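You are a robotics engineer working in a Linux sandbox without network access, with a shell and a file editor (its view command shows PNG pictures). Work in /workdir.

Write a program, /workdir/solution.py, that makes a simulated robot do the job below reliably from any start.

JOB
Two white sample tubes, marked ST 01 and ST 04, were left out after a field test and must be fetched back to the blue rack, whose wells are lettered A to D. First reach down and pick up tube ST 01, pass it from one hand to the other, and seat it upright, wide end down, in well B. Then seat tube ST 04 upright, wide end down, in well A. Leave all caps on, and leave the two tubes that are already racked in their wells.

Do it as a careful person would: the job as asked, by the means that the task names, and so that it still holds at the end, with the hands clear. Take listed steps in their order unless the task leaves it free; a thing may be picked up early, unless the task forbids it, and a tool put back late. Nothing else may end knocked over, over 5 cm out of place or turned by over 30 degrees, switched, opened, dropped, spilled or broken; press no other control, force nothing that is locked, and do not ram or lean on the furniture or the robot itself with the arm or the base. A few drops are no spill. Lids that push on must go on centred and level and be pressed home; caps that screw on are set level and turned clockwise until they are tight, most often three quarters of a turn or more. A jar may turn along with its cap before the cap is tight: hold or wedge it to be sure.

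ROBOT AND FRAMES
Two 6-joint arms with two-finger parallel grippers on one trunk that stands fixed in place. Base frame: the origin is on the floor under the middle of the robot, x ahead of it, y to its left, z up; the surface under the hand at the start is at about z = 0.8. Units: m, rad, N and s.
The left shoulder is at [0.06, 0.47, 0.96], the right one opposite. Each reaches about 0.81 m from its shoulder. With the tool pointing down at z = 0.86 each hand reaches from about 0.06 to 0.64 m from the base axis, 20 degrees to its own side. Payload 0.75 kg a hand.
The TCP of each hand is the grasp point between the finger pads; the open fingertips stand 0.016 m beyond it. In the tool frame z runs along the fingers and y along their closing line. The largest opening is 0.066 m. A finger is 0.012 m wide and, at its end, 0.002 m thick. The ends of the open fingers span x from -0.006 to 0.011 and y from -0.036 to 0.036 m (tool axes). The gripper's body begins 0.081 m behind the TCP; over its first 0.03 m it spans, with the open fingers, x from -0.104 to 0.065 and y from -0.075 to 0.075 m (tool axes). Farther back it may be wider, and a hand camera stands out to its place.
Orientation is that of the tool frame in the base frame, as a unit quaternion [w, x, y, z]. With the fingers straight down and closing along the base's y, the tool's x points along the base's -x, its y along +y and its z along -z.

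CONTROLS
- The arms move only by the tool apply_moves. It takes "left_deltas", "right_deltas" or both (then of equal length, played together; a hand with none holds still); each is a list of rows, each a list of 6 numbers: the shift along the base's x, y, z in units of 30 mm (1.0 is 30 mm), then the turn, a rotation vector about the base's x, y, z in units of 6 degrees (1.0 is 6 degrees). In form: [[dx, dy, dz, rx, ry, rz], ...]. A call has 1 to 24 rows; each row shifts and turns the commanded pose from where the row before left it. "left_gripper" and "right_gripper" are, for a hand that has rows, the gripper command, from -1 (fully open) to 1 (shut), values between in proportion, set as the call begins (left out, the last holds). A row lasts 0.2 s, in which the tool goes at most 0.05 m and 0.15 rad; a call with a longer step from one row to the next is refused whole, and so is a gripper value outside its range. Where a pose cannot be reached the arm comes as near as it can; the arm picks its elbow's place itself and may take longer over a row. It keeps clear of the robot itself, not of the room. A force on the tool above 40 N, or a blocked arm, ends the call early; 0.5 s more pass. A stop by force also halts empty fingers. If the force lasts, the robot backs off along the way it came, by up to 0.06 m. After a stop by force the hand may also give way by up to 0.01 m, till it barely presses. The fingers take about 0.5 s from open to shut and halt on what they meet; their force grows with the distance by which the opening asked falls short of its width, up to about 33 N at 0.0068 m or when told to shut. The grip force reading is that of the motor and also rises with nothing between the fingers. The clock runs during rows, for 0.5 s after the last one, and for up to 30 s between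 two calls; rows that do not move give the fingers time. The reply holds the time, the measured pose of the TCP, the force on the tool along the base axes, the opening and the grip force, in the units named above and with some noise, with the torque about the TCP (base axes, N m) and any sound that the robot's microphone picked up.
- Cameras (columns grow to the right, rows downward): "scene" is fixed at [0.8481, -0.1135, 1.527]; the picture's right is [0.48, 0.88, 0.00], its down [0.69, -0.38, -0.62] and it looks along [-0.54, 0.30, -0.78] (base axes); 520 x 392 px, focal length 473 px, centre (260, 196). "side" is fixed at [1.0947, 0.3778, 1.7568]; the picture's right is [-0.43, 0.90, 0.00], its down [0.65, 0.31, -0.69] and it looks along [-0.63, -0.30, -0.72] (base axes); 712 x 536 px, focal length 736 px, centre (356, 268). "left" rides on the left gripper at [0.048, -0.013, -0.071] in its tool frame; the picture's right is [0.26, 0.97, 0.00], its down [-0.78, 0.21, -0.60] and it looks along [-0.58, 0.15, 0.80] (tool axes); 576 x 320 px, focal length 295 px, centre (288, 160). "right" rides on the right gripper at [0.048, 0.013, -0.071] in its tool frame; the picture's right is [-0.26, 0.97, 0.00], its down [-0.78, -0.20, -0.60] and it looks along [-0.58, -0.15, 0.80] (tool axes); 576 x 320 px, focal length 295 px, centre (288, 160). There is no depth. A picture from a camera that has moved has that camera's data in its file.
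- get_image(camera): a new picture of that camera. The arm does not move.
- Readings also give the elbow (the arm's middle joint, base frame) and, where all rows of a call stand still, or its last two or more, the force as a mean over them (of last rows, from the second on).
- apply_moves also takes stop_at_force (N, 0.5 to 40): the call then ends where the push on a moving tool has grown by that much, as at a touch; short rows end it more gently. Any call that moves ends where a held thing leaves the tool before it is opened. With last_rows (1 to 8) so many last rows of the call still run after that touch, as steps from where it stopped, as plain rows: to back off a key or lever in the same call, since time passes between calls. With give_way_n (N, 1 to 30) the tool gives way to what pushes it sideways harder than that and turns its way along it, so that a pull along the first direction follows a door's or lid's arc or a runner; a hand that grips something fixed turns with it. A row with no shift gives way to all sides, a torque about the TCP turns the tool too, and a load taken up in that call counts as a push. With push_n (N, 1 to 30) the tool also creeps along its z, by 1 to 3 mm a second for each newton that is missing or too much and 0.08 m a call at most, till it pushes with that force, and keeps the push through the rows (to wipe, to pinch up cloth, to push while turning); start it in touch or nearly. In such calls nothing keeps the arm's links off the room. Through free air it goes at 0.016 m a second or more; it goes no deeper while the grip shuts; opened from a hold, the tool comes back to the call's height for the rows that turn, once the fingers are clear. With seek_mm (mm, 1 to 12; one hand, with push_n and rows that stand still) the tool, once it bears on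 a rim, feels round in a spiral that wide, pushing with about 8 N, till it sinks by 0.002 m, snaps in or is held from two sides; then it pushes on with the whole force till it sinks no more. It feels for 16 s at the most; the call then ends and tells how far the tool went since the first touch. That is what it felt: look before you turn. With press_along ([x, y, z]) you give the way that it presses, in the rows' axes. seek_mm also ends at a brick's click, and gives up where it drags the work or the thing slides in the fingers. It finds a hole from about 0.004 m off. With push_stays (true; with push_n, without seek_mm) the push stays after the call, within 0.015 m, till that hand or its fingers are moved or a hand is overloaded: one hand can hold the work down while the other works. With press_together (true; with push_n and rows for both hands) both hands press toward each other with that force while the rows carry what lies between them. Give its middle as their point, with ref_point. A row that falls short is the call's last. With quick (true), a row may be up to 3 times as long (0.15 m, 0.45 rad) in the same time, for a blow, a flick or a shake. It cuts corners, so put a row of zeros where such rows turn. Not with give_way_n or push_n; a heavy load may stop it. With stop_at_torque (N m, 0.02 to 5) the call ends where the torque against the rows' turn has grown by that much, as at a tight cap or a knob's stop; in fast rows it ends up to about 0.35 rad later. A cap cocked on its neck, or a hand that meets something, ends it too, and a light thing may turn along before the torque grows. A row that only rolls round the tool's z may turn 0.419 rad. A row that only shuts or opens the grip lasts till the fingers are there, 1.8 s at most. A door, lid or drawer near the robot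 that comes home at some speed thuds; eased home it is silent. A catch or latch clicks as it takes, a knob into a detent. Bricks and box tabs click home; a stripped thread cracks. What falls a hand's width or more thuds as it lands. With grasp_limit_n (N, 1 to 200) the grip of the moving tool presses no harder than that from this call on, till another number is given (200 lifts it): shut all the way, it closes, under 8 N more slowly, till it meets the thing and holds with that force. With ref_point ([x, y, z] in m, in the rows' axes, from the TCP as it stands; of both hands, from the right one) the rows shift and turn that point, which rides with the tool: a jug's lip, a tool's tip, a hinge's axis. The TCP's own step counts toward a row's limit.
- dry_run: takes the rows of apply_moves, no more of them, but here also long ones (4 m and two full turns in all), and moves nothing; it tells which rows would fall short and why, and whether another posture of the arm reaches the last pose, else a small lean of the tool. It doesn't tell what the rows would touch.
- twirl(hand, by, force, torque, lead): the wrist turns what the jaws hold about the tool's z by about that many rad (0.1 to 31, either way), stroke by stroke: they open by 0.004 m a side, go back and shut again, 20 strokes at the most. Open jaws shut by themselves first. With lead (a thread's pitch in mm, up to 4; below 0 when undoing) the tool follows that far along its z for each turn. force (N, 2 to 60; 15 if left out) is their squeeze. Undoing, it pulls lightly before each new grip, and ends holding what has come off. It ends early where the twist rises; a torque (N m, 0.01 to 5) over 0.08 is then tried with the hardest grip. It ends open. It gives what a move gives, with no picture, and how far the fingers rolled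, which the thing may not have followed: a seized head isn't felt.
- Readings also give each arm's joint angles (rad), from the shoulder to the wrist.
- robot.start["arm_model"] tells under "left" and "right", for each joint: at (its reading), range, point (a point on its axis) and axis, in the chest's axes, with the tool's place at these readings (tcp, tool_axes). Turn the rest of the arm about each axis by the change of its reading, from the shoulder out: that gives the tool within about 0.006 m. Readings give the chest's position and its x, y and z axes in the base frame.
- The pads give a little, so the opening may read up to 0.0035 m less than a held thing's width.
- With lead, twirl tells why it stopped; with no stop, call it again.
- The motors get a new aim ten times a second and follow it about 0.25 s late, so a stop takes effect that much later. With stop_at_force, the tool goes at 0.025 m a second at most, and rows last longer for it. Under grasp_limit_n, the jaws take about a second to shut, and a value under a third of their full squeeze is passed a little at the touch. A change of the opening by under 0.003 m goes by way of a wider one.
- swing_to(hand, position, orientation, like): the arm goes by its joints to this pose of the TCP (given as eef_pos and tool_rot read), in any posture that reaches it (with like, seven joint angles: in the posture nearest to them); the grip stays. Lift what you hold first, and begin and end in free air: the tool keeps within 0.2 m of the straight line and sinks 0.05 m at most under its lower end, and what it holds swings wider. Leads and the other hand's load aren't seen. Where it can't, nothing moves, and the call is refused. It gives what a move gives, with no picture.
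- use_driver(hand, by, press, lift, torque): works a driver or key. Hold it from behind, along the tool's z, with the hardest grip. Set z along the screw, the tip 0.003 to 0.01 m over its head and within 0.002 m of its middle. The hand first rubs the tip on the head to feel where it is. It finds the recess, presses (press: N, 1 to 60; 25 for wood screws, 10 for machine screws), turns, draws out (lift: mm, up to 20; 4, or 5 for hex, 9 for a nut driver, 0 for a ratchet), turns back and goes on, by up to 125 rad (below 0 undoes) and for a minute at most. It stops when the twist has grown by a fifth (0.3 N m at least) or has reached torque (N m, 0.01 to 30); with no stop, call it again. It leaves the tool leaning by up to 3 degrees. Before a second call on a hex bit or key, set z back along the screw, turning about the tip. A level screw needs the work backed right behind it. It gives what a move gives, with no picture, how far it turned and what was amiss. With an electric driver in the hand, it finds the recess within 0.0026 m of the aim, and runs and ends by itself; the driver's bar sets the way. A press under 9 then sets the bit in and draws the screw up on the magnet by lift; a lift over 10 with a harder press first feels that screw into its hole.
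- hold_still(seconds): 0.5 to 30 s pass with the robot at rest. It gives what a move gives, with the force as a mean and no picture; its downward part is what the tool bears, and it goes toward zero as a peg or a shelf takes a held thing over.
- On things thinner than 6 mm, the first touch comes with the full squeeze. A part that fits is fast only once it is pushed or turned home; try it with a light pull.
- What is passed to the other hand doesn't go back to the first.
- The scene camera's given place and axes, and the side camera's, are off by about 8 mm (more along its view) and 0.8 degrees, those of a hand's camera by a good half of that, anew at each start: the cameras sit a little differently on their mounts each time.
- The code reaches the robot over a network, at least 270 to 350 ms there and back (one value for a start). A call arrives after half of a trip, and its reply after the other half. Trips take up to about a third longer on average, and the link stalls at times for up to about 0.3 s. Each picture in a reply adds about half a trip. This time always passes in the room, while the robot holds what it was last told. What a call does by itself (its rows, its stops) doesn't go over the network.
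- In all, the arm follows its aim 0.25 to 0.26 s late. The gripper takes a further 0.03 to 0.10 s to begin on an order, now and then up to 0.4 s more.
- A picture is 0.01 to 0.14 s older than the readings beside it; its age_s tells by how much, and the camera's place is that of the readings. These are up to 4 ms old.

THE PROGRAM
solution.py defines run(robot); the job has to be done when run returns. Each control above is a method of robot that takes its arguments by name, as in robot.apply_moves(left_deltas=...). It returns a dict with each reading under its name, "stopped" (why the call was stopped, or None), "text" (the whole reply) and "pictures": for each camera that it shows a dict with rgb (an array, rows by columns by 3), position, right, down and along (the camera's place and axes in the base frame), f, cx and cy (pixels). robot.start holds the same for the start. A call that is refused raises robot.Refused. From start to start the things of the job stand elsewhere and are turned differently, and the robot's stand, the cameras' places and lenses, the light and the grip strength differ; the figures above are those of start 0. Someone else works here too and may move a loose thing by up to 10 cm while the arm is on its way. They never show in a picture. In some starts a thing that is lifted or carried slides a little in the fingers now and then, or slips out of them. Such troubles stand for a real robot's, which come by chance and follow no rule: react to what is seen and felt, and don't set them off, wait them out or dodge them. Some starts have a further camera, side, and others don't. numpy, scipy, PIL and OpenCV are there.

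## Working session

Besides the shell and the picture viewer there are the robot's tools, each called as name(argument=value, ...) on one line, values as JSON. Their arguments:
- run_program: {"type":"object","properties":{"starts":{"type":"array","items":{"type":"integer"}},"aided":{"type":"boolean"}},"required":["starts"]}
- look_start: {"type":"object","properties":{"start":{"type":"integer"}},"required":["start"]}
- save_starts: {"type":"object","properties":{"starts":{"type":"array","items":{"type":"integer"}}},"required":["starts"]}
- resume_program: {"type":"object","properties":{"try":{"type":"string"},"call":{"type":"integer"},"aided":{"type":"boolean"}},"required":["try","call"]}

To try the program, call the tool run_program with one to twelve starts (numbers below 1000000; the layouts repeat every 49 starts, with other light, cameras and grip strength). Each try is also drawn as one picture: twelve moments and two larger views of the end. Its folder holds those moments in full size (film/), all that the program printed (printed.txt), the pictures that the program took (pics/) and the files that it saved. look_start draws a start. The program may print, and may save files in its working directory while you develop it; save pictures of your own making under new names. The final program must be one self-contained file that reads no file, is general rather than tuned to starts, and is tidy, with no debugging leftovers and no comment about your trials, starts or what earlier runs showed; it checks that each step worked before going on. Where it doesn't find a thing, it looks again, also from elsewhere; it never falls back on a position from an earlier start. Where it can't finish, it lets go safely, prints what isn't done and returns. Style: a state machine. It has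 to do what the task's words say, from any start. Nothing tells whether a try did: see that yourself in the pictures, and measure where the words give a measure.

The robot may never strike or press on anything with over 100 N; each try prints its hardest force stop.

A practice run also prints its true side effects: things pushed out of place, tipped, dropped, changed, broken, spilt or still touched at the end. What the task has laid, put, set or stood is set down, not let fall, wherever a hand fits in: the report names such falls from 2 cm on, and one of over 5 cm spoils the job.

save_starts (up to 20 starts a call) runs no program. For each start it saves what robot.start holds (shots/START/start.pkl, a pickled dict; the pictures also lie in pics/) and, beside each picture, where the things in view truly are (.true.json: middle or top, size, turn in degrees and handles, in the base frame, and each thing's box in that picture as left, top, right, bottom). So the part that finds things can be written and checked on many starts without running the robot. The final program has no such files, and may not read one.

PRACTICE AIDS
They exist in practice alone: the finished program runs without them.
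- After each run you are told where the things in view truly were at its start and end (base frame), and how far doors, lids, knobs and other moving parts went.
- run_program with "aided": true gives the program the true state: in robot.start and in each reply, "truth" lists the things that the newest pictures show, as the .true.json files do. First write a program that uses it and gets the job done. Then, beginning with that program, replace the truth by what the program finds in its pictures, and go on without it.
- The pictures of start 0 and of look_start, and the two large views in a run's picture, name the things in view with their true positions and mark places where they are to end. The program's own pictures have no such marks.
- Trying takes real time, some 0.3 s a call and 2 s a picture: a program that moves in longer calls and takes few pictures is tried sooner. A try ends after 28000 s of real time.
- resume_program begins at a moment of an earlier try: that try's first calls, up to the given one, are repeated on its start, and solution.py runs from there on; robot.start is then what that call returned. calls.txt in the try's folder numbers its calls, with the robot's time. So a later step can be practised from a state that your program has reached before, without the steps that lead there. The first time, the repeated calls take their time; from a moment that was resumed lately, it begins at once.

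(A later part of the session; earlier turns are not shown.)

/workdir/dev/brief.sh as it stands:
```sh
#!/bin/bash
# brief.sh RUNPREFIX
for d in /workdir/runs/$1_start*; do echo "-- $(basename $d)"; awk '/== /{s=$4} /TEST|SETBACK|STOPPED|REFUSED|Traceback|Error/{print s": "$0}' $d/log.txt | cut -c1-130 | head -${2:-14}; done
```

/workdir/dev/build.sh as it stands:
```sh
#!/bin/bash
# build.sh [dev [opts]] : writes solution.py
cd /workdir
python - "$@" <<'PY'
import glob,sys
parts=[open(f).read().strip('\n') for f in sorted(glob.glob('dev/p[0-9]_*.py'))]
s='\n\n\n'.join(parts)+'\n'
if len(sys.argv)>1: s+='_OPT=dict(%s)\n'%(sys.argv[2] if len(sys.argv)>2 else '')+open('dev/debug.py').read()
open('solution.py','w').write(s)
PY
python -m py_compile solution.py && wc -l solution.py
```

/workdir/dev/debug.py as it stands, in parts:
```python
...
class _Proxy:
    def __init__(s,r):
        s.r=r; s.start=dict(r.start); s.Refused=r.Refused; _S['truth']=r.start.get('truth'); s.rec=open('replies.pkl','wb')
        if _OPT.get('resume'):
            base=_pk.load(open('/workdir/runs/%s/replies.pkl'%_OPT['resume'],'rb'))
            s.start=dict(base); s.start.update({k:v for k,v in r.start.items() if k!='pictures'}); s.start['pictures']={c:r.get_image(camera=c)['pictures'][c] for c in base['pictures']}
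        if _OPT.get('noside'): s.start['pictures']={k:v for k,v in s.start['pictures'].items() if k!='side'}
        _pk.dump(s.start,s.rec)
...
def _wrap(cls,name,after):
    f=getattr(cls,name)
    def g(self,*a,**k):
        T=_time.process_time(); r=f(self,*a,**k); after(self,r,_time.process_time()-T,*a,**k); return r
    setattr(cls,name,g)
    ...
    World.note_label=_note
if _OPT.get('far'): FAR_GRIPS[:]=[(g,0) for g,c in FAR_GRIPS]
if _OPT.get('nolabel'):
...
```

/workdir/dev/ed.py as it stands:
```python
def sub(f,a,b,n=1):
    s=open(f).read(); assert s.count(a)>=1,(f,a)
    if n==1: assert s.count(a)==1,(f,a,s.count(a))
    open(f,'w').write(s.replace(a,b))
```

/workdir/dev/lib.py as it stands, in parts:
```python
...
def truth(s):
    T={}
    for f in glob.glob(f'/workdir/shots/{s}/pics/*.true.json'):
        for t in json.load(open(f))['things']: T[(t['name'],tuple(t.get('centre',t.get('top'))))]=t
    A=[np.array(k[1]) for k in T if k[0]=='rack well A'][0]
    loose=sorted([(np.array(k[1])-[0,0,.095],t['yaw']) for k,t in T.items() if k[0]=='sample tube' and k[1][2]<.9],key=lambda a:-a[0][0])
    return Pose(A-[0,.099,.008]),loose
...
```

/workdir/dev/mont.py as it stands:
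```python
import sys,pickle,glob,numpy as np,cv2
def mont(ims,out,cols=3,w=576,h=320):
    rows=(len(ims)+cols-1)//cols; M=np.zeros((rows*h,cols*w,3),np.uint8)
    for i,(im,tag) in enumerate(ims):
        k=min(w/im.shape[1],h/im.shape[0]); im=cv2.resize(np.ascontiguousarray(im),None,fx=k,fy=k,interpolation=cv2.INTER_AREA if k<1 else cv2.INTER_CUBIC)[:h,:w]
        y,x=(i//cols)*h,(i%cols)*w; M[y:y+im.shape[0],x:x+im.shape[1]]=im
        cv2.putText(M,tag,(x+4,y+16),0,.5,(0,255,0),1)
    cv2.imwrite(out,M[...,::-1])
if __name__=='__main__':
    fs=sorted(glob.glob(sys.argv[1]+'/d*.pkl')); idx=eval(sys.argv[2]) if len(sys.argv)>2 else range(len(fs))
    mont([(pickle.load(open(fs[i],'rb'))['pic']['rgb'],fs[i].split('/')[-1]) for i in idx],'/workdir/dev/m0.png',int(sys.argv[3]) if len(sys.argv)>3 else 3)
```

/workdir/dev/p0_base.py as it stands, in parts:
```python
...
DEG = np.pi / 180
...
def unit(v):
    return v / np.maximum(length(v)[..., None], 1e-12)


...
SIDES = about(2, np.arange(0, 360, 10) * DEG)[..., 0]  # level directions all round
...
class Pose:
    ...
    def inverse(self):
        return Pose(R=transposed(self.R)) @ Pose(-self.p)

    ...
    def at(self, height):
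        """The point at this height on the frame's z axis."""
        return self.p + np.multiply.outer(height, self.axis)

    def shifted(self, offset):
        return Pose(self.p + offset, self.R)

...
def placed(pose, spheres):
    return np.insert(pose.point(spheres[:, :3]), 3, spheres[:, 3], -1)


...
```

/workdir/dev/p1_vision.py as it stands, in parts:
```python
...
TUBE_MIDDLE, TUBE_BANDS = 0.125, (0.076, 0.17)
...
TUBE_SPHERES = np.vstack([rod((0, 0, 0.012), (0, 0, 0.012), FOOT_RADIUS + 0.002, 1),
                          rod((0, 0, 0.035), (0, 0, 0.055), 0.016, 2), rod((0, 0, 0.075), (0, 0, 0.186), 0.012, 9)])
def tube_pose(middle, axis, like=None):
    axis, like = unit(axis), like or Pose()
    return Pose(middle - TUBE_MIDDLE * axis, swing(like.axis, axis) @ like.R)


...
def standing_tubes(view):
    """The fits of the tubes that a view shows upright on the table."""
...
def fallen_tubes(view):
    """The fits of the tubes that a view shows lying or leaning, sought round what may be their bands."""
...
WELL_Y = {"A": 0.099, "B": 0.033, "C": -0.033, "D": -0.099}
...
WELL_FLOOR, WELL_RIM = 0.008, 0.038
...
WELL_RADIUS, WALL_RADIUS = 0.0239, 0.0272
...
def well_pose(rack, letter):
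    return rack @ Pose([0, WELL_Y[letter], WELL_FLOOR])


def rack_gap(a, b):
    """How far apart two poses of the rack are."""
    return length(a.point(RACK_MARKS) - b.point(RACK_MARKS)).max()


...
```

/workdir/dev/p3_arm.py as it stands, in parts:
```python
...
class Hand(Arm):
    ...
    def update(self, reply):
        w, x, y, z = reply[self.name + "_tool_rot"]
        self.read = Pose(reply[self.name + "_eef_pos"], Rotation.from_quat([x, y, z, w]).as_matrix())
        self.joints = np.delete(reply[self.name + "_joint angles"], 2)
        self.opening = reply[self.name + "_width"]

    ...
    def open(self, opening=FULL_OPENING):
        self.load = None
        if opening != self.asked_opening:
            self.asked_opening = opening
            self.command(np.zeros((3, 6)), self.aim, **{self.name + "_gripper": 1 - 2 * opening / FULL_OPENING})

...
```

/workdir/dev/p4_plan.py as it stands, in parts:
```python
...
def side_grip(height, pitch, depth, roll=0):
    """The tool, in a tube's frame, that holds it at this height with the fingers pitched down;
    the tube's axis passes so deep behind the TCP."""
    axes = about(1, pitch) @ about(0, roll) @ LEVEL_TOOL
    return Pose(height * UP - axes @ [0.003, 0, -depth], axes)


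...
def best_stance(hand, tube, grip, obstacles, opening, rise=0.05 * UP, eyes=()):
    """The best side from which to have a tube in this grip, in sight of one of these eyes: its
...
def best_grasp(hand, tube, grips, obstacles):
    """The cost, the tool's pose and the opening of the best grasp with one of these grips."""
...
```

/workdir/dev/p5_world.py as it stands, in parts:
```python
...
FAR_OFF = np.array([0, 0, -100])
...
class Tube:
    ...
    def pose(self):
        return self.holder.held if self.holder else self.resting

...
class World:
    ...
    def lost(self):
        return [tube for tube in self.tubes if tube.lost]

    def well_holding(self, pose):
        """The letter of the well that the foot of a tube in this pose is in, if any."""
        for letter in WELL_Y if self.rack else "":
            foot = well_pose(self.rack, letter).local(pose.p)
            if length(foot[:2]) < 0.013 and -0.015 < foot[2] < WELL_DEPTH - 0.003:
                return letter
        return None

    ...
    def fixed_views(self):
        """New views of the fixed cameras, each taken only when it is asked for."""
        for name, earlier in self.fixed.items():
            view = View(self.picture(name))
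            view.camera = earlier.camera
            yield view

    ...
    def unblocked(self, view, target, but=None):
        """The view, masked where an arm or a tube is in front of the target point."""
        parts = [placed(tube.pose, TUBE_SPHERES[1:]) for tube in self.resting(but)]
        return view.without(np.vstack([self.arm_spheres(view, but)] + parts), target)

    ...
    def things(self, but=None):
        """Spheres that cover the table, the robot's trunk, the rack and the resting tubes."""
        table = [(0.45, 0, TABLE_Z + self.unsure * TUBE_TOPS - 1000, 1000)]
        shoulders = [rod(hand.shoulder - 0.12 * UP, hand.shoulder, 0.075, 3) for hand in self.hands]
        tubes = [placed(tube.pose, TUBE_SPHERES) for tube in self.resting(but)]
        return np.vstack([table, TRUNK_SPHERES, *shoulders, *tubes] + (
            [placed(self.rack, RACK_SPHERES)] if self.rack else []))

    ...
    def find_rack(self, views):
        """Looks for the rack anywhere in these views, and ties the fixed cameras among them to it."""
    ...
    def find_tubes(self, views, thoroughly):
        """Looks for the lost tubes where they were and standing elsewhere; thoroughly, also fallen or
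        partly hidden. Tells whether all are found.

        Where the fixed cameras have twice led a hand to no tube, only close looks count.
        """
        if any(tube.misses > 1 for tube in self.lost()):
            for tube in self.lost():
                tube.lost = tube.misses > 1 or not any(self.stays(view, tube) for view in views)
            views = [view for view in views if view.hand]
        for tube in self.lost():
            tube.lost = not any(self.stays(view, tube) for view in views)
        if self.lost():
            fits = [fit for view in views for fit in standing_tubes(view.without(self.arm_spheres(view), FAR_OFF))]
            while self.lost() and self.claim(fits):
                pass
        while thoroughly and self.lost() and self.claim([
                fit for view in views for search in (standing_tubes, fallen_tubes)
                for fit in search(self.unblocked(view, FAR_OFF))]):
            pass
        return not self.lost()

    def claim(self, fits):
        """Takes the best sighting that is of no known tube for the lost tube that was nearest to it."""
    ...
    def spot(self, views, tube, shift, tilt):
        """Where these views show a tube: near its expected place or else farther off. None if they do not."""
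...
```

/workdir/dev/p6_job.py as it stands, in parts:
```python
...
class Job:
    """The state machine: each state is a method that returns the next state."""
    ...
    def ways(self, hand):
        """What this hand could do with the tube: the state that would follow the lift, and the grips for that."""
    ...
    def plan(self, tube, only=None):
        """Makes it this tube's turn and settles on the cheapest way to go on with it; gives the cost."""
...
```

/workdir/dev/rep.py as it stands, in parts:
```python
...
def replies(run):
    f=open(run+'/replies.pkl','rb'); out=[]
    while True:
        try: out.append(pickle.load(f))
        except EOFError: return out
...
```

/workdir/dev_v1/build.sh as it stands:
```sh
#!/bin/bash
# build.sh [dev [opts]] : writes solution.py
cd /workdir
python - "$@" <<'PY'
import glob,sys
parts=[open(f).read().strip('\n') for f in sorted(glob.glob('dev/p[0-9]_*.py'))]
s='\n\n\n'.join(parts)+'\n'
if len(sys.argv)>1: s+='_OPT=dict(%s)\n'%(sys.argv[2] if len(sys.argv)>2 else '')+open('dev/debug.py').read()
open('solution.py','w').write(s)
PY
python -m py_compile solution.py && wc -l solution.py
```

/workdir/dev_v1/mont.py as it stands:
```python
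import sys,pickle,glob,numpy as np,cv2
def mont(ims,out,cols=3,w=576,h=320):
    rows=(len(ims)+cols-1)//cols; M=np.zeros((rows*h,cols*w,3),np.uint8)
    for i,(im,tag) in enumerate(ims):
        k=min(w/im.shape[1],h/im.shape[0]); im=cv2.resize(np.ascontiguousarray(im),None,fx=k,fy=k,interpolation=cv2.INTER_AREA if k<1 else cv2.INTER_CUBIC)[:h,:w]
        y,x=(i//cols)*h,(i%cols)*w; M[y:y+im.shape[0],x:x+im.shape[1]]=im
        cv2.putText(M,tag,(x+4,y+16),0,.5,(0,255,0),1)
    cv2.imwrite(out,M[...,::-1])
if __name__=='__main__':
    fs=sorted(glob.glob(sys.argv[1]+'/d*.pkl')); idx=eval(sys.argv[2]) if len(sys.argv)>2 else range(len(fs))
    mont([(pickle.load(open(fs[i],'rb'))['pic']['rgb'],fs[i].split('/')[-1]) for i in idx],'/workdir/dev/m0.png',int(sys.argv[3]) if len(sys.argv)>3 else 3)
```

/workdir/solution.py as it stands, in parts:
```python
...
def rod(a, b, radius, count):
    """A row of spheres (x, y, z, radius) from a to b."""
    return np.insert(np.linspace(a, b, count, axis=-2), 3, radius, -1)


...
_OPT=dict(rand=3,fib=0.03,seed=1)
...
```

View /workdir/dev/m2.png

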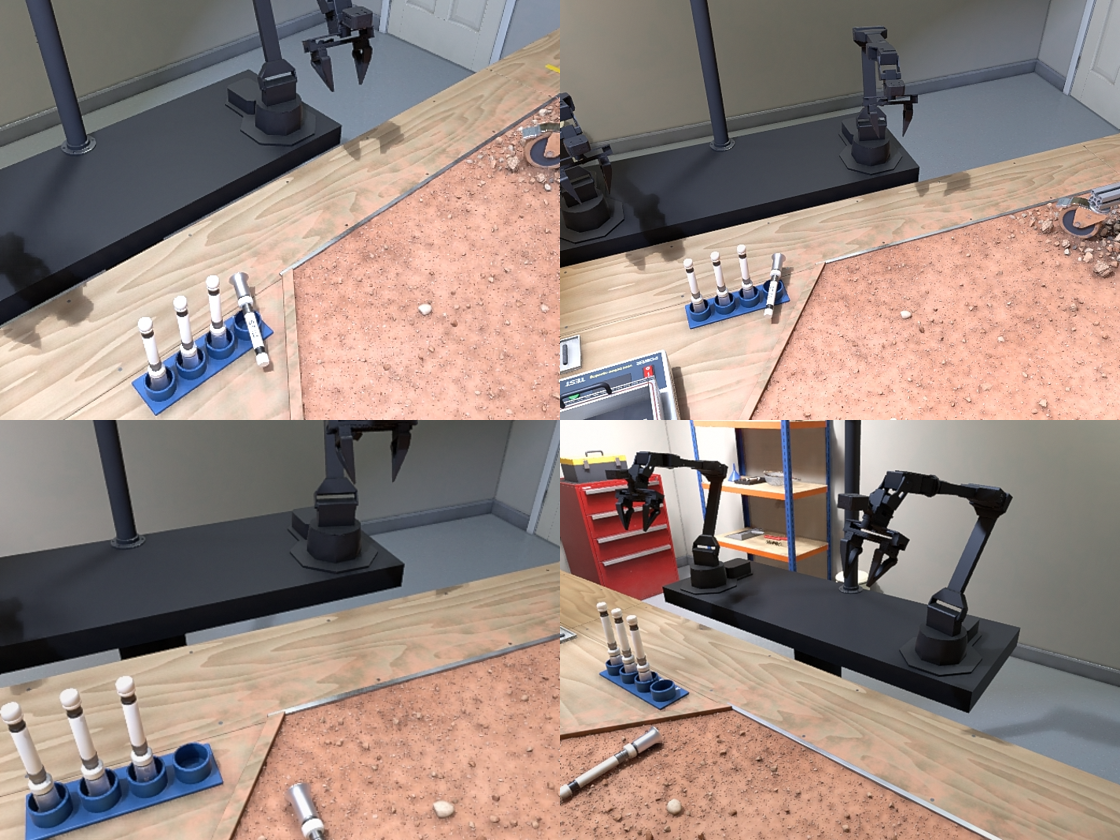

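```bash
cd /workdir/dev; sed -n '/^TUBE_LENGTH/,/^def well_pose/p' p0_base.py p1_vision.py | grep -v '^$' | head -40; sed -n '/^def search_tubes/,/^def standing_tubes/p' p1_vision.py; sed -n '/^def track_tube/,/^def [a-z_]*(/p' p1_vision.py; cat rep.py | head -30
```

```text
TUBE_LENGTH = 0.195
FOOT_RADIUS = 0.0205
SHAFT_RADIUS = 0.0095
CAP_RADIUS = 0.011
TUBE_MIDDLE, TUBE_BANDS = 0.125, (0.076, 0.17)
# Height and radius of the places by which a tube is known.
TUBE_SPOTS = np.array([
    (0.058, 0.0145), (0.081, 0.0100),                                       # collar, brown band
    (0.096, 0.0095), (0.111, 0.0095), (0.126, 0.0095), (0.141, 0.0095), (0.156, 0.0095),  # shaft
    (0.168, 0.0090), (0.187, 0.0110)])                                      # dark band, cap
TUBE_MARKS = np.outer([0.06, 0.18], UP)
TUBE_SPHERES = np.vstack([rod((0, 0, 0.012), (0, 0, 0.012), FOOT_RADIUS + 0.002, 1),
                          rod((0, 0, 0.035), (0, 0, 0.055), 0.016, 2), rod((0, 0, 0.075), (0, 0, 0.186), 0.012, 9)])
def tube_pose(middle, axis, like=None):
    axis, like = unit(axis), like or Pose()
    return Pose(middle - TUBE_MIDDLE * axis, swing(like.axis, axis) @ like.R)
def tube_likeness(view, middles, axes):
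    """How much the picture looks like a tube at each of these places: 0 to 1."""
    toward, side = (v[:, None, None] for v in facing(middles, axes, view.camera.p))
    heights, radii = TUBE_SPOTS.T[:, :, None, None]
    lateral = np.array([-1.4, -0.55, 0, 0.55, 1.4])[:, None]
    forward = np.sqrt(np.maximum(1 - lateral ** 2, 0))
    colours, seen = view.look(middles[:, None, None] + (heights - TUBE_MIDDLE) * axes[:, None, None]
                              + radii * (lateral * side + forward * toward))
    logs = np.log(colours + 20)
    light = logs.mean(-1)[:, :, 1:4]
    shown = seen[:, :, 1:4].all(-1)
    def step(bright, dark, full):
        contrast = np.clip((light[:, bright] - light[:, dark]) / full, -1, 1)
        return np.where(shown[:, bright] & shown[:, dark], (contrast.mean(1) + contrast.min(1)) / 2, 0.3)
    bands = step(6, 7, 0.5) + step(8, 7, 0.5) + step(2, 1, 0.3) + 0.7 * step(0, 1, 0.3)
    outline = np.abs(logs[:, :, [0, 4]] - logs[:, :, [1, 3]]).max(-1)
    outline = np.where(seen[:, :, [0, 4]] & seen[:, :, [1, 3]], ramp(outline, 0.25), 0.3).mean(1).min(1)
    shaft = light[:, 2:7].max(-1)
    both = shown[:, 2:6] & shown[:, 3:7]
    uneven = np.where(both, ramp(np.abs(np.diff(shaft)), 0.4), 0.3).mean(1)
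    tint = np.where(shown[:, 2:7], ramp(np.ptp(logs[:, 2:7, 1:4], axis=-1).min(-1), 0.5), 0.3).mean(1)
    murky = np.where(shown[:, 2:7], ramp(np.log(130) - shaft, 0.8), 0.2).mean(1)
    return (bands + 2 * outline - 2 * uneven - tint - 2 * murky) / 5.7
def tube_edges(pose, view):
def search_tubes(view, middles, axes, slack, most):
    """The tubes that a picture shows at or near any of the given places."""
    within = view.look(middles + 0.03 * axes)[1] | view.look(middles - 0.03 * axes)[1]
    middles, axes = middles[within], axes[within]
    scores = np.zeros(len(middles))
    for i in range(0, len(middles), 4000):
        scores[i:i + 4000] = tube_likeness(view, middles[i:i + 4000], axes[i:i + 4000])
    fits = []
    while len(fits) < most and scores.max(initial=0) > 0.3:
        i = np.argmax(scores)
        fits.append(max((fit_tube([view], middles[i], axes[i], slack) for _ in range(2)), key=lambda fit: fit.merit))
        sight = unit(middles[i] - view.camera.p)
        scores[length(np.cross(middles - middles[i], sight)) < 0.015] = -1
    return [fit for fit in fits if fit.merit > 1.35 and fit.support > 0.7 and fit.found > 15]


def standing_tubes(view):
def track_tube(views, expected, shift, tilt):
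    """The tube within about this shift and tilt of where it is expected, or None."""
    slack = slack_of(shift, tilt)
    draws = RANDOM.normal(size=(8000, 6)) * 1.2
    middles = expected.at(TUBE_MIDDLE) + draws[:, :3] * shift
    axes = unit(expected.axis + draws[:, 3:] * tilt)
    scores = np.mean([tube_likeness(view, middles, axes) for view in views], 0) - 0.005 * (draws ** 2).sum(1)
    fits = [fit_tube(views, expected.at(TUBE_MIDDLE), expected.axis, slack, expected)]
    for _ in range(3):
        i = np.argmax(scores)
        fits.append(fit_tube(views, middles[i], axes[i], slack, expected))
        scores[length(middles - middles[i]) < np.max(shift) / 2] = -9

    def surprise(pose):
        return (length((pose.at(TUBE_MIDDLE) - expected.at(TUBE_MIDDLE)) / shift) ** 2
                + length((pose.axis - expected.axis) / tilt) ** 2)

    best = max(fits, key=lambda fit: fit.merit + 0.01 * fit.found - 0.02 * surprise(fit.pose))
    if len(views) > 1:
        borne_out = best.merit > 0.95 and sum(shows_tube(view, best.pose) for view in views) > 1
    else:
        borne_out = best.merit > 1.05 and best.support > 0.6 and best.found >= 8
    return best if borne_out else None


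def shows_tube(view, pose):
from lib import *
def replies(run):
    f=open(run+'/replies.pkl','rb'); out=[]
    while True:
        try: out.append(pickle.load(f))
        except EOFError: return out
def trk(run,k):
    d=pickle.load(open(f'{run}/trk{k:03d}.pkl','rb')); vs=[]
    for im,p,R,f,c in d['views']:
        v=View.__new__(View); v.image=im.astype(np.float32); v.camera=Pose(p,R); v.f=f; v.centre=c; vs.append(v)
    return vs,Pose(*d['expected']),d['got'] and Pose(*d['got']),d
if __name__=='__main__':
    run=sys.argv[1]; ims=[]
    for k in eval(sys.argv[2]):
        vs,e,g,d=trk(run,k)
        for v in vs: ims.append((draw(v,[tube_edges(g or e,v)],2,int(sys.argv[4]) if len(sys.argv)>4 else None),f'{k} {"got" if g else "EXP"}'))
    c=int(sys.argv[3]) if len(sys.argv)>3 else 3
    mont(ims,'/workdir/dev/m0.png',c,1500//c,int(1500//c*(.56 if len(sys.argv)<5 else 1.2)))
```

```bash
cd /workdir/dev; grep -n "^WELL_\|^RACK_SPHERES\|^OCCUPIED" -A1 p1_vision.py | cut -c1-150 | head -20; sed -n '/^def fit_tube/,/^def search_tubes/p' p1_vision.py; grep -n "def fit_pose" -A32 p1_vision.py | head -60; cat lib.py | head -12; cat > t53.py <<'E'
from rep import *
class R:
    Refused=RuntimeError
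    def __init__(s,run):
        rs=replies(run); s.start=dict(rs[0]); s.last={}
        for n,kw,r in rs[1:]:
            if n=='get_image': s.last[kw['camera']]=r
            else: s.mv=r
    def get_image(s,camera): return s.last[camera]
def setup(run):
    r=R(run); j=Job(r); w=j.world
    for h in w.hands: h.update(r.mv)
    views=list(w.fixed_views()); w.find_rack(views); w.unsure=False
    return r,j,w,views
if __name__=='__main__':
    r,j,w,views=setup('/workdir/runs/042_start20')
    w.tubes[0].resting=well_pose(w.rack,'B'); w.tubes[0].lost=False; t=w.tubes[1]; t.name='ST 04'
    for v in views:
        for f in fallen_tubes(w.unblocked(v,FAR_OFF)): print(np.round(f.pose.at(.095),3),np.round(f.pose.axis,2),round(f.merit,2))
    tr=[x for x in r.last['scene']['truth'] if x['name']=='sample tube' and x['tilt']>50][0]; print(tr, w.rack.p)
    t.resting=f.pose; t.lost=False
    s=w.spot(views,t,.02,5*DEG); print('both',s and (np.round(s.at(.095),3),np.round(s.axis,2)))
    t.resting=s; print(j.plan(t),j.hand.name,j.after_lift)
    for h in w.hands:
        for st,g in j.ways(h): print(h.name,st,[round(float(best_grasp(h,t.pose,[x],w.things(t))[0]),1) for x in g])
E
./build.sh >/dev/null; python t53.py
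```

```text
412:WELL_Y = {"A": 0.099, "B": 0.033, "C": -0.033, "D": -0.099}
413:OCCUPIED = ["C", "D"]
414:WELL_FLOOR, WELL_RIM = 0.008, 0.038
415:WELL_DEPTH = WELL_RIM - WELL_FLOOR
416:WELL_RADIUS, WALL_RADIUS = 0.0239, 0.0272
417-PLATE = np.array([(-0.0453, -0.1344), (0.037, -0.1344), (0.037, 0.1344), (-0.0453, 0.1344)])
--
419:RACK_SPHERES = np.vstack([rod((x, -0.115, 0.015), (x, 0.115, 0.015), 0.026, 9) for x in (-0.016, 0.012)])
420-
def fit_tube(views, middle, axis, slack, prior=None):
    """Fits a tube from a rough place; gives the fit, with its likeness and its merit in all."""
    def likeness(middles, axes):
        return np.mean([tube_likeness(view, middles, unit(axes)) for view in views], 0)

    spread = np.minimum(np.sqrt(np.diag(slack)), np.r_[[0.003] * 3, [3 * DEG] * 3])
    best, _ = anneal(lambda x: likeness(x[:, :3], x[:, 3:]), np.r_[middle, axis], spread, rounds=4, count=150)
    reach = int(np.clip(0.004 / min(view.pixel_size(middle) for view in views), 3, 12))
    fit = fit_edges(views, tube_edges, tube_pose(best[:3], best[3:], prior), TUBE_MIDDLE * UP, slack,
                    prior or tube_pose(middle, axis), (reach, 3, 2))
    fit.likeness = likeness(fit.pose.at(TUBE_MIDDLE)[None], fit.pose.axis[None])[0]
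    fit.merit = fit.likeness + fit.support
    return fit


def search_tubes(view, middles, axes, slack, most):
import glob,pickle,json,os,sys,time
sys.path.insert(0,'/workdir/dev')
for _f in sorted(glob.glob('/workdir/dev/p[0-9]_*.py')): exec(compile(open(_f).read(),_f,'exec'))
from mont import mont
def q2R(q): return Rotation.from_quat([q[1],q[2],q[3],q[0]]).as_matrix()
def start(s): return pickle.load(open(f'/workdir/shots/{s}/start.pkl','rb'))
def truth(s):
    T={}
    for f in glob.glob(f'/workdir/shots/{s}/pics/*.true.json'):
        for t in json.load(open(f))['things']: T[(t['name'],tuple(t.get('centre',t.get('top'))))]=t
    A=[np.array(k[1]) for k in T if k[0]=='rack well A'][0]
    loose=sorted([(np.array(k[1])-[0,0,.095],t['yaw']) for k,t in T.items() if k[0]=='sample tube' and k[1][2]<.9],key=lambda a:-a[0][0])
[0.528 0.008 0.82 ] [ 0.9  -0.4  -0.15] 1.81
[ 0.518 -0.001  0.818] [ 0.9  -0.42 -0.13] 1.81
{'name': 'sample tube', 'centre': [0.541, -0.014, 0.849], 'size': [0.041, 0.041, 0.19], 'yaw': -116.0, 'tilt': 96, 'foot_top_z': [0.815, 0.884]} [ 0.53937945 -0.10714417  0.8       ]
both (array([ 0.55 , -0.008,  0.853]), array([ 0.9 , -0.42, -0.09]))
35.6901475929837 left State.PRESENT
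left State.PRESENT [37.7, 36.2, 35.7]
left State.PUT_DOWN [inf, inf, inf, inf, inf, inf, inf, inf, inf, inf, inf, inf, inf, inf, inf, inf, inf, inf, inf, inf, inf, inf, inf, inf, inf, inf, inf]
right State.PRESENT [39.4, 37.6, 37.0]
right State.PUT_DOWN [inf, inf, inf, inf, inf, inf, inf, inf, inf, inf, inf, inf, inf, inf, inf, inf, inf, inf, inf, inf, inf, inf, inf, inf, inf, inf, inf]
```

```bash
cd /workdir/dev; grep -n "^def well_pose" -A12 p1_vision.py; python - <<'E'
from ed import sub
sub('p1_vision.py','''def rack_gap(''','''def clear_of_rack(tube, rack, eye):
    """A fallen tube that seems to run through the wells lies on top of them, nearer to the eye."""
    tubes = tube.shifted(np.outer(np.arange(0, 0.1, 0.002), unit(eye - tube.at(TUBE_MIDDLE))))
    x, y, z, radii = placed(rack.inverse() @ tubes, TUBE_SPHERES).T
    at_wells = np.min([np.hypot(x, y - well_y) for well_y in WELL_Y.values()], 0) < WALL_RADIUS
    return tubes[np.argmin((at_wells & (z - radii < WELL_RIM - 0.002)).any(0))]


def rack_gap(''')
sub('p5_world.py','''        while thoroughly and self.lost() and self.claim([
                fit for view in views for search in (standing_tubes, fallen_tubes)
                for fit in search(self.unblocked(view, FAR_OFF))]):
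            pass
        return not self.lost()
''','''        while thoroughly and self.lost() and self.claim([fit for view in views for fit in self.sightings(view)]):
            pass
        return not self.lost()

    def sightings(self, view):
        """The fits of the tubes that a view shows, standing or fallen, beside the known ones."""
        view = self.unblocked(view, FAR_OFF)
        fallen = fallen_tubes(view)
        for fit in fallen:
            if not self.well_holding(fit.pose):
                fit.pose = clear_of_rack(fit.pose, self.rack, view.camera.p)
        return standing_tubes(view) + fallen
''')
E
sed -i 's/for f in fallen_tubes(w.unblocked(v,FAR_OFF))/for f in w.sightings(v)/' t53.py; python t53.py | head -6;  ./build.sh dev "rand=3,fib=0.03,seed=1"
```

```text
422:def well_pose(rack, letter):
423-    return rack @ Pose([0, WELL_Y[letter], WELL_FLOOR])
424-
425-
426-def rack_gap(a, b):
427-    """How far apart two poses of the rack are."""
428-    return length(a.point(RACK_MARKS) - b.point(RACK_MARKS)).max()
429-
430-
431-def blueness(colours):
432-    return ramp((colours[..., 2] - colours[..., 0]) / (colours[..., 2] + colours[..., 0] + 20) - 0.12, 0.15)
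433-
434-
[ 0.547 -0.006  0.852] [ 0.9  -0.4  -0.15] 1.81
[ 0.547 -0.007  0.851] [ 0.9  -0.42 -0.13] 1.81
{'name': 'sample tube', 'centre': [0.541, -0.014, 0.849], 'size': [0.041, 0.041, 0.19], 'yaw': -116.0, 'tilt': 96, 'foot_top_z': [0.815, 0.884]} [ 0.53937945 -0.10714417  0.8       ]
both (array([ 0.55 , -0.008,  0.853]), array([ 0.9 , -0.42, -0.09]))
35.68633855682191 left State.PRESENT
left State.PRESENT [37.7, 36.3, 35.7]
2252 solution.py
```

run_program(starts=[20], aided=true)

```text
start 20: the program ran to its end; ended at 753 s after 468 calls; force stops 0; side effects: none; picture: runs/043_start20/film.png
truly, at the start (base frame, m): sample tube middle [0.541, 0.165, 0.895], turned 103.0 degrees; rack well B top [0.534, -0.082, 0.808], turned -90.0 degrees; sample tube middle [0.442, 0.07, 0.895], turned 126.0 degrees; rack well A top [0.534, -0.016, 0.808], turned -90.0 degrees; tube cap middle [0.442, 0.07, 0.986], turned 126.0 degrees; tube cap middle [0.534, -0.148, 0.995], turned -80.0 degrees; tube cap middle [0.534, -0.214, 0.995], turned -105.0 degrees; sample tube middle [0.534, -0.148, 0.903], turned -80.0 degrees; gravel stone middle [0.487, 0.776, 0.805], turned 44.0 degrees; gravel stone middle [0.497, 0.789, 0.803], turned -33.0 degrees; pebble middle [0.496, 0.813, 0.804], turned -47.0 degrees; gravel stone middle [0.493, 0.839, 0.805], turned -20.0 degrees; sample tube middle [0.534, -0.214, 0.903], turned -105.0 degrees; pebble middle [0.517, 0.793, 0.804], turned -64.0 degrees; gravel stone middle [0.486, 0.866, 0.804], turned 48.0 degrees; crust crumb middle [0.519, 0.706, 0.803], turned -22.0 degrees
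truly, at the end (base frame, m): sample tube middle [0.534, -0.08, 0.903], turned -141.0 degrees; rack well B top [0.534, -0.082, 0.808], turned -90.0 degrees; sample tube middle [0.532, -0.018, 0.903], turned 80.0 degrees; rack well A top [0.534, -0.016, 0.808], turned -90.0 degrees; tube cap middle [0.534, -0.214, 0.995], turned -105.0 degrees; tube cap middle [0.534, -0.148, 0.995], turned -80.0 degrees; sample tube middle [0.534, -0.214, 0.903], turned -105.0 degrees; tube cap middle [0.534, -0.08, 0.995], turned -141.0 degrees; sample tube middle [0.534, -0.148, 0.903], turned -80.0 degrees; grey rock core middle [0.545, -0.551, 0.809], turned -90.0 degrees; brown rock core middle [0.545, -0.591, 0.809], turned -90.0 degrees; white core tray middle [0.545, -0.59, 0.806], turned -90.0 degrees; tube cap middle [0.532, -0.018, 0.995], turned 80.0 degrees; cream rock core middle [0.545, -0.631, 0.809], turned -90.0 degrees; tester power switch middle [0.736, -0.353, 0.891], turned to -0.0 degrees (shut 0.0, open 18.0)
truly, parts that move: tester power switch turns from 0 (shut) to 18 (open) degrees: -0 at the start, -0 to -0 on the way, -0 at the end; green test button slides from 0 (shut) to 4 (open) mm: -0 at the start, -0 to -0 on the way, -0 at the end; tester lid turns from 0 (shut) to 100 (open) degrees: -0 at the start, -0 to -0 on the way, -0 at the end; vent valve turns from 0 (shut) to 90 (open) degrees: 0 at the start, 0 to 0 on the way, 0 at the end
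Could not grasp the tube: the tube has left the left hand
Could not reach for the tube: the tube has left the left hand
Could not reach for the tube: the tube has left the left hand
Both tubes are seated in their wells.
```

```bash
cd /workdir/dev; ./brief.sh 043 30 | grep -v FIB; python - <<'E'
from ed import sub
sub('debug.py','''if _OPT.get('far'):''','''if _OPT.get('known'):
    def _known(s,r,T):
        for t in s.tubes:
            if not t.name:
                if s.well_holding(t.pose)=='B': t.name,t.set_down,t.receiver='ST 01',True,s.hands[1]
                else: t.name='ST 04'
    _wrap(World,'survey',_known)
if _OPT.get('far'):''')
E
sed -n '176,182p' ../runs/042_start20/calls.txt | cut -c1-100; ./build.sh dev "resume='042_start20',known=1"
```

```text
-- 043_start20
GRASP:   95.9 #68 TEST DROP left [0.293 0.024 0.899]
GRASP:  104.5 #69 !! SETBACK the tube has left the left hand
PUT_DOWN:  211.1 #116 REFUSED swing_to it found no way there; nothing moved [60.2, 4.1, 0.0, 112.8, 32.6, 7.0, 19.5]
PUT_DOWN:  215.4 #117 REFUSED swing_to it found no way there; nothing moved [62.3, 5.4, 0.0, 106.7, 30.2, -4.6, -27.3]
REACH:  290.6 #166 TEST DROP left [0.313 0.016 0.851]
REACH:  298.3 #167 !! SETBACK the tube has left the left hand
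PRESENT:  354.5 #201 REFUSED swing_to it found no way there; nothing moved [54.0, 1.0, 0.0, 114.0, 52.8, 16.4, -61.7]
REACH:  361.7 #207 TEST DROP left [0.319 0.163 0.903]
REACH:  368.8 #208 !! SETBACK the tube has left the left hand
176 270.8 s get_image
177 274.6 s get_image
178 275.1 s get_image
179 278.7 s get_image
180 279.2 s get_image
181 282.7 s get_image
182 283.2 s get_image
2259 solution.py
```

resume_program(try="042_start20", call=178, aided=true)

```text
start 20: the program ran to its end; ended at 381 s after 46 calls; force stops 0; side effects: tube was dropped, not set down; picture: runs/044_start20/film.png
truly, at the start (base frame, m): sample tube middle [0.541, 0.165, 0.895], turned 103.0 degrees; rack well B top [0.534, -0.082, 0.808], turned -90.0 degrees; sample tube middle [0.442, 0.07, 0.895], turned 126.0 degrees; rack well A top [0.534, -0.016, 0.808], turned -90.0 degrees; tube cap middle [0.442, 0.07, 0.986], turned 126.0 degrees; tube cap middle [0.534, -0.148, 0.995], turned -80.0 degrees; tube cap middle [0.534, -0.214, 0.995], turned -105.0 degrees; sample tube middle [0.534, -0.148, 0.903], turned -80.0 degrees; gravel stone middle [0.487, 0.776, 0.805], turned 44.0 degrees; gravel stone middle [0.497, 0.789, 0.803], turned -33.0 degrees; pebble middle [0.496, 0.813, 0.804], turned -47.0 degrees; gravel stone middle [0.493, 0.839, 0.805], turned -20.0 degrees; sample tube middle [0.534, -0.214, 0.903], turned -105.0 degrees; pebble middle [0.517, 0.793, 0.804], turned -64.0 degrees; gravel stone middle [0.486, 0.866, 0.804], turned 48.0 degrees; crust crumb middle [0.519, 0.706, 0.803], turned -22.0 degrees
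truly, at the end (base frame, m): sample tube middle [0.532, -0.082, 0.903], turned -65.0 degrees; rack well B top [0.534, -0.082, 0.808], turned -90.0 degrees; sample tube middle [0.552, 0.018, 0.818], turned 60.0 degrees; rack well A top [0.534, -0.016, 0.808], turned -90.0 degrees; tube cap middle [0.534, -0.214, 0.995], turned -105.0 degrees; tube cap middle [0.534, -0.148, 0.995], turned -80.0 degrees; sample tube middle [0.534, -0.214, 0.903], turned -105.0 degrees; tube cap middle [0.532, -0.082, 0.995], turned -65.0 degrees; sample tube middle [0.534, -0.148, 0.903], turned -80.0 degrees; crust crumb middle [0.573, 0.44, 0.803], turned -72.0 degrees; grey rock core middle [0.545, -0.551, 0.809], turned -90.0 degrees; crust crumb middle [0.566, 0.543, 0.804], turned -83.0 degrees; crust crumb middle [0.618, 0.452, 0.803], turned -78.0 degrees; crust crumb middle [0.584, 0.248, 0.804], turned 28.0 degrees; brown rock core middle [0.545, -0.591, 0.809], turned -90.0 degrees; white core tray middle [0.545, -0.59, 0.806], turned -90.0 degrees
truly, parts that move: tester power switch turns from 0 (shut) to 18 (open) degrees: -0 at the start, -0 to -0 on the way, -0 at the end
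Could not choose the next tube and the hand for it: ST 04 is out of reach
Could not choose the next tube and the hand for it: ST 04 is out of reach
Could not choose the next tube and the hand for it: ST 04 is out of reach
Could not choose the next tube and the hand for it: ST 04 is out of reach
Could not choose the next tube and the hand for it: ST 04 is out of reach
Could not choose the next tube and the hand for it: ST 04 is out of reach
Could not choose the next tube and the hand for it: ST 04 is out of reach
Could not choose the next tube and the hand for it: ST 04 is out of reach
Could not choose the next tube and the hand for it: ST 04 is out of reach
Could not choose the next tube and the hand for it: ST 04 is out of reach
Could not choose the next tube and the hand for it: ST 04 is out of reach
Could not choose the next tube and the hand for it: ST 04 is out of reach
Could not choose the next tube and the hand for it: ST 04 is out of reach
Could not choose the next tube and the hand for it: ST 04 is out of reach
Could not choose the next tube and the hand for it: ST 04 is out of reach
Could not choose the next tube and the hand for it: ST 04 is out of reach
Could not choose the next tube and the hand for it: ST 04 is out of reach
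Could not choose the next tube and the hand for it: ST 04 is out of reach
Could not choose the next tube and the hand for it: ST 04 is out of reach
Could not choose the next tube and the hand for it: ST 04 is out of reach
Not done: ST 04 is not seated in well A.
```

```bash
cd /workdir/runs; grep "stock" 044_start20/log.txt | head -1 | cut -c1-260; python -c "
from PIL import Image; import glob
m=Image.open(sorted(glob.glob('044_start20/pics/*_scene.png'))[-1]).crop((100,230,300,390)).resize((700,560),Image.BICUBIC)
m.save('/workdir/dev/m2.png')"; sed -n '/^def rod/,/^def subsets/p' ../dev/p0_base.py | head -20
```

```text
   0.0 #4   stock [ 0.539 -0.107  0.8  ] [(None, [0.539, -0.074, 0.808], [0.0, 0.0, 1.0]), (None, [0.471, 0.071, 0.819], [0.89, -0.45, -0.04])] [([0.552, 0.018, 0.818], 92)]
def rod(a, b, radius, count):
    """A row of spheres (x, y, z, radius) from a to b."""
    return np.insert(np.linspace(a, b, count, axis=-2), 3, radius, -1)


def placed(pose, spheres):
    return np.insert(pose.point(spheres[:, :3]), 3, spheres[:, 3], -1)


def subsets(items):
```

View /workdir/dev/m2.png

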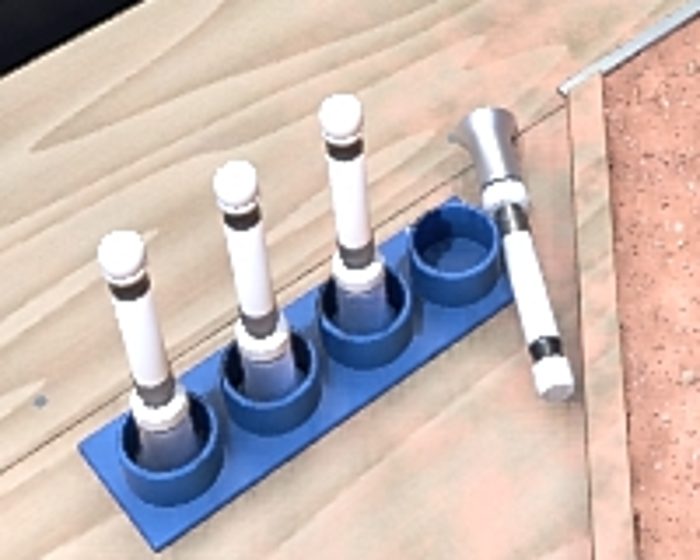

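```bash
cd /workdir/dev; nproc; cat > t54.py <<'E'
import lib
from t53 import *
from multiprocessing import Pool
r,j,w,views=setup('/workdir/runs/042_start20')
w.tubes[0].resting=well_pose(w.rack,'B'); w.tubes[0].lost=False; t=w.tubes[1]; t.name='ST 04'; t.lost=False
g=np.random.default_rng(1); P=[]
while len(P)<160:
    a=g.uniform(0,7); m=well_pose(w.rack,'A').p+[*g.normal(0,.075,2),.008]+np.array([0,.02,0]); ax=unit(np.array([np.cos(a),np.sin(a),-.05]))
    p=tube_pose(m+.03*ax,ax); x,y,z,rad=placed(w.rack.inverse()@p,TUBE_SPHERES).T
    if (np.min([np.hypot(x,y-wy) for wy in WELL_Y.values()],0)>WALL_RADIUS+rad-.002).all(): P.append(p)
P.append(tube_pose(np.array([0.471, 0.071, 0.819])+.125*np.array([0.89, -0.45, -0.04]),np.array([0.89, -0.45, -0.04])))
G={(h,p,ro):side_grip(h,p*DEG,-.007,ro*np.pi) for h in (.058,.09,.105,.125,.145,.16) for p in (-40,-20,0,20,40) for ro in (0,1)}
OLD=lib.RACK_SPHERES
NEW=np.array([(x,y+dy,.021,.023) for y in WELL_Y.values() for x,dy,_ in .011*SIDES[::6]])
def f(p):
    t.resting=p; out={}
    for nm,S in (('old',OLD),('new',NEW)):
        lib.RACK_SPHERES=S; ob=w.things(t)
        out[nm]=j.plan(t)
        for k,gr in G.items():
            for op in (.046,.036):
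                out[nm,k,op]=min(best_stance(h,p,gr,ob,op)[0] for h in w.hands)
    return out
if __name__=='__main__':
    R=Pool(4).map(f,P); pickle.dump((R,[(p.p,p.axis) for p in P]),open('t54.pkl','wb'))
    for nm in ('old','new'):
        print(nm,'now',np.mean([np.isfinite(o[nm]) for o in R]),R[-1][nm])
        for op in (.046,.036):
            ok=np.array([np.isfinite(o[nm]) for o in R])
            for _ in range(5):
                k=max(G,key=lambda k:(ok|np.array([np.isfinite(o[nm,k,op]) for o in R])).sum()); ok=ok|np.array([np.isfinite(o[nm,k,op]) for o in R]); print('  ',op,k,round(ok.mean(),2),ok[-1])
E
time OMP_NUM_THREADS=1 python t54.py
```

```text
2
old now 0.7142857142857143 inf
   0.046 (0.16, 40, 0) 0.75 False
   0.046 (0.058, 40, 1) 0.76 False
   0.046 (0.105, -40, 0) 0.77 False
   0.046 (0.16, -40, 1) 0.78 False
   0.046 (0.058, -40, 0) 0.78 False
   0.036 (0.16, 40, 0) 0.75 False
   0.036 (0.058, -40, 0) 0.76 False
   0.036 (0.058, 40, 1) 0.77 False
   0.036 (0.145, -40, 1) 0.78 False
   0.036 (0.058, -20, 0) 0.79 False
new now 0.782608695652174 36.96673022043334
   0.046 (0.058, 40, 1) 0.8 True
   0.046 (0.16, 40, 0) 0.81 True
   0.046 (0.09, -40, 0) 0.81 True
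   0.046 (0.125, 40, 1) 0.82 True
   0.046 (0.058, -40, 0) 0.82 True
   0.036 (0.16, 40, 0) 0.8 True
   0.036 (0.058, -40, 0) 0.81 True
   0.036 (0.058, 40, 0) 0.83 True
   0.036 (0.145, -40, 1) 0.83 True
   0.036 (0.058, -40, 0) 0.83 True
real	3m38.855s
user	7m3.492s
sys	0m0.325s
```

```bash
cd /workdir/dev; python - <<'E'
from ed import sub
sub('p1_vision.py','''RACK_SPHERES = np.vstack([rod((x, -0.115, 0.015), (x, 0.115, 0.015), 0.026, 9) for x in (-0.016, 0.012)])''','''RACK_SPHERES = np.array([(x, y + well_y, 0.02, 0.023) for well_y in WELL_Y.values() for x, y, _ in 0.011 * SIDES[::6]])''')
E
./build.sh; awk 'length>120' ../solution.py; ./build.sh dev "resume='042_start20',known=1"
```

```text
2077 solution.py
2259 solution.py
```

resume_program(try="042_start20", call=178, aided=true)

```text
start 20: the program ran to its end; ended at 498 s after 154 calls; force stops 0; side effects: tube was dropped, not set down; picture: runs/045_start20/film.png
truly, at the start (base frame, m): sample tube middle [0.541, 0.165, 0.895], turned 103.0 degrees; rack well B top [0.534, -0.082, 0.808], turned -90.0 degrees; sample tube middle [0.442, 0.07, 0.895], turned 126.0 degrees; rack well A top [0.534, -0.016, 0.808], turned -90.0 degrees; tube cap middle [0.442, 0.07, 0.986], turned 126.0 degrees; tube cap middle [0.534, -0.148, 0.995], turned -80.0 degrees; tube cap middle [0.534, -0.214, 0.995], turned -105.0 degrees; sample tube middle [0.534, -0.148, 0.903], turned -80.0 degrees; gravel stone middle [0.487, 0.776, 0.805], turned 44.0 degrees; gravel stone middle [0.497, 0.789, 0.803], turned -33.0 degrees; pebble middle [0.496, 0.813, 0.804], turned -47.0 degrees; gravel stone middle [0.493, 0.839, 0.805], turned -20.0 degrees; sample tube middle [0.534, -0.214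, 0.903], turned -105.0 degrees; pebble middle [0.517, 0.793, 0.804], turned -64.0 degrees; gravel stone middle [0.486, 0.866, 0.804], turned 48.0 degrees; crust crumb middle [0.519, 0.706, 0.803], turned -22.0 degrees
truly, at the end (base frame, m): sample tube middle [0.542, -0.086, 0.903], turned -69.0 degrees; rack well B top [0.545, -0.086, 0.808], turned -94.0 degrees; sample tube middle [0.549, -0.021, 0.903], turned 25.0 degrees; rack well A top [0.549, -0.02, 0.808], turned -94.0 degrees; tube cap middle [0.537, -0.218, 0.995], turned -108.0 degrees; tube cap middle [0.541, -0.152, 0.995], turned -84.0 degrees; sample tube middle [0.537, -0.218, 0.903], turned -108.0 degrees; tube cap middle [0.542, -0.086, 0.995], turned -69.0 degrees; sample tube middle [0.541, -0.152, 0.903], turned -84.0 degrees; grey rock core middle [0.545, -0.551, 0.809], turned -90.0 degrees; brown rock core middle [0.545, -0.591, 0.809], turned -90.0 degrees; white core tray middle [0.545, -0.59, 0.806], turned -90.0 degrees; cream rock core middle [0.545, -0.631, 0.809], turned -90.0 degrees; tube cap middle [0.549, -0.021, 0.995], turned 25.0 degrees; tester power switch middle [0.736, -0.353, 0.891], turned to -0.0 degrees (shut 0.0, open 18.0)
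truly, parts that move: tester power switch turns from 0 (shut) to 18 (open) degrees: -0 at the start, -0 to -0 on the way, -0 at the end
Both tubes are seated in their wells.
```

```bash
cd /workdir/runs; grep -v "rack F\|rack left\|rack right\|label\|arrived\|error\|stays" 045_start20/log.txt | cut -c1-150 | sed -n 6,52p
```

```text
   0.0 #4   route left 2 cpu 0.0 q [45.8, 30.0, 64.9, -7.1, 73.3, 30.0] p [0.454 0.098 0.97 ]
 296.9 #8   truth new [([0.53, -0.115, 0.819], 0)]
 296.9 #9   track 1 l ('like 0.84 28/30', [8.4, -8.7, 10.2], [1.6, 3.4, 4.3])
 299.9 #10   route left 2 cpu 0.0 q [51.9, 41.0, 66.0, -34.2, 44.3, -139.5] p [0.511 0.029 0.903]
 311.5 #14 == GRASP left ST 04
 311.5 #16   track 2 l ('like 0.44 24/27', [-5.3, -9.7, 1.4], [0.5, 0.9, 0.6])
 314.8 #17   glided left lead [0.3, -0.1, -0.5, -0.2, -0.1, 0.0] miss [-0.2, 0.2, -0.6] [-0.0, 0.2, 0.4]
 314.8 #18   track 3 l ('like 0.31 22/24', [-0.6, -0.2, -0.3], [-0.1, -0.1, -0.2])
 326.0 #24   glided left lead [-0.4, 1.0, 0.5, 0.4, 0.3, -0.6] miss [-0.3, -0.2, -4.0] [3.0, -1.3, -0.2]
 326.0 #25   track 4 l None
 326.0 #25   track 5 l None
 326.0 #26   truth new [([0.539, -0.087, 0.903], 0), ([0.559, 0.013, 0.818], 92), ([0.537, -0.121, 0.819], 0), ([0.54, -0.154, 0.903], 0), ([0.537, -0
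 336.1 #32   glided left lead [-0.0, 1.0, -0.1, 0.4, 0.4, -0.4] miss [-3.9, 1.8, -4.7] [1.2, -0.0, -0.1]
 338.2 #33   closed left 0.0274
 338.2 #33 == LIFT left ST 04
 342.2 #35   glided left lead [0.3, -3.0, -0.9, -0.5, 0.3, 0.7] miss [-1.7, -1.4, -0.9] [-0.1, -0.1, -0.2]
 342.2 #36   truth new [([0.566, 0.015, 0.868], 92)]
 342.2 #37   track 6 FF ('like 0.96 65/76', [15.7, -7.8, 6.6], [-0.2, -0.4, 0.5])
 342.2 #37   grip left h 38.0 off [-7.3, -0.3] pitch -39.8 roll -0.0 0.0274
 342.2 #37 == PRESENT left ST 04
 342.2 #37   route left 4 cpu 0.3 q [61.0, 59.4, 65.7, -13.8, -78.2, -162.9] p [ 0.367 -0.135  1.018]
 347.3 #40   truth new [([0.555, 0.016, 0.932], 92)]
 354.2 #43 REFUSED swing_to it found no way there; nothing moved [61.4, 44.4, 0.0, 57.8, -17.1, -30.5, -158.4]
 356.8 #44 REFUSED swing_to it found no way there; nothing moved [63.2, 51.2, 0.0, 58.6, -13.2, -63.2, -161.6]
 361.1 #47   truth new [([0.37, -0.165, 1.119], 0)]
 363.5 #49   truth new [([0.372, -0.149, 1.067], 0)]
 363.5 #50   track 7 FF ('like 0.77 66/76', [10.6, 2.7, -1.8], [-0.3, 0.8, 0.0])
 363.5 #50   grip left h 38.0 off [-7.3, -0.3] pitch -39.8 roll -0.0 0.0274
 363.5 #50 == REACH right ST 04
 363.5 #50   route right 3 cpu 0.1 q [46.7, -32.2, 138.9, 9.1, -8.8, -8.9] p [ 0.321 -0.2    1.132]
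 369.6 #53 == GRASP right ST 04
 369.6 #55   track 8 FF ('like 0.80 68/76', [-0.0, -0.0, 0.0], [-0.1, 0.1, 0.0])
 369.6 #56   track 9 r ('like 0.57 13/14', [-15.7, -6.9, 11.6], [0.9, -1.4, -0.0])
 375.1 #58   glided right lead [0.1, 0.1, -1.0, 0.2, -0.4, -0.3] miss [0.1, 0.3, 0.6] [-0.1, -0.0, -0.3]
 375.1 #59   track 10 r ('like 0.57 11/13', [1.8, 0.8, -0.3], [0.6, 0.0, -0.0])
 378.0 #60   glided right lead [-0.0, 0.1, -1.1, 0.1, -0.5, 0.1] miss [-0.1, -0.4, 1.9] [0.3, 0.0, -0.0]
 378.0 #61   track 11 r ('like 0.55 9/12', [1.0, -0.1, -1.8], [-0.3, -0.5, -0.0])
 378.0 #61   glided right lead [-0.0, 0.1, -1.1, 0.1, -0.5, 0.1] miss [1.1, -0.9, -0.9] [0.9, -0.2, -0.1]
 380.9 #62   closed right 0.0134
 380.9 #62 == LET_GO right ST 04
 387.1 #65   glided left lead [-0.2, -0.2, 0.2, 0.1, -0.6, -0.2] miss [0.6, 0.2, -1.7] [0.2, 0.1, 0.2]
 387.1 #66   truth new [([0.373, -0.146, 1.063], 1)]
 387.1 #67   track 12 FF ('like 0.48 55/58', [-0.5, 1.8, -1.2], [0.4, 1.1, -0.0])
 387.1 #67   grip right h 162.0 off [3.4, 1.8] pitch 8.7 roll -1.0 0.0134
 387.1 #67 == HOVER right ST 04
 387.1 #67   route left 2 cpu 0.0 q [15.9, -27.5, 108.0, -2.2, 67.4, 3.5] p [0.367 0.397 1.132]
 399.3 #75   route right 2 cpu 0.0 q [68.4, 27.1, 59.4, -78.6, 68.5, 83.3] p [ 0.452 -0.007  1.18 ]
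```

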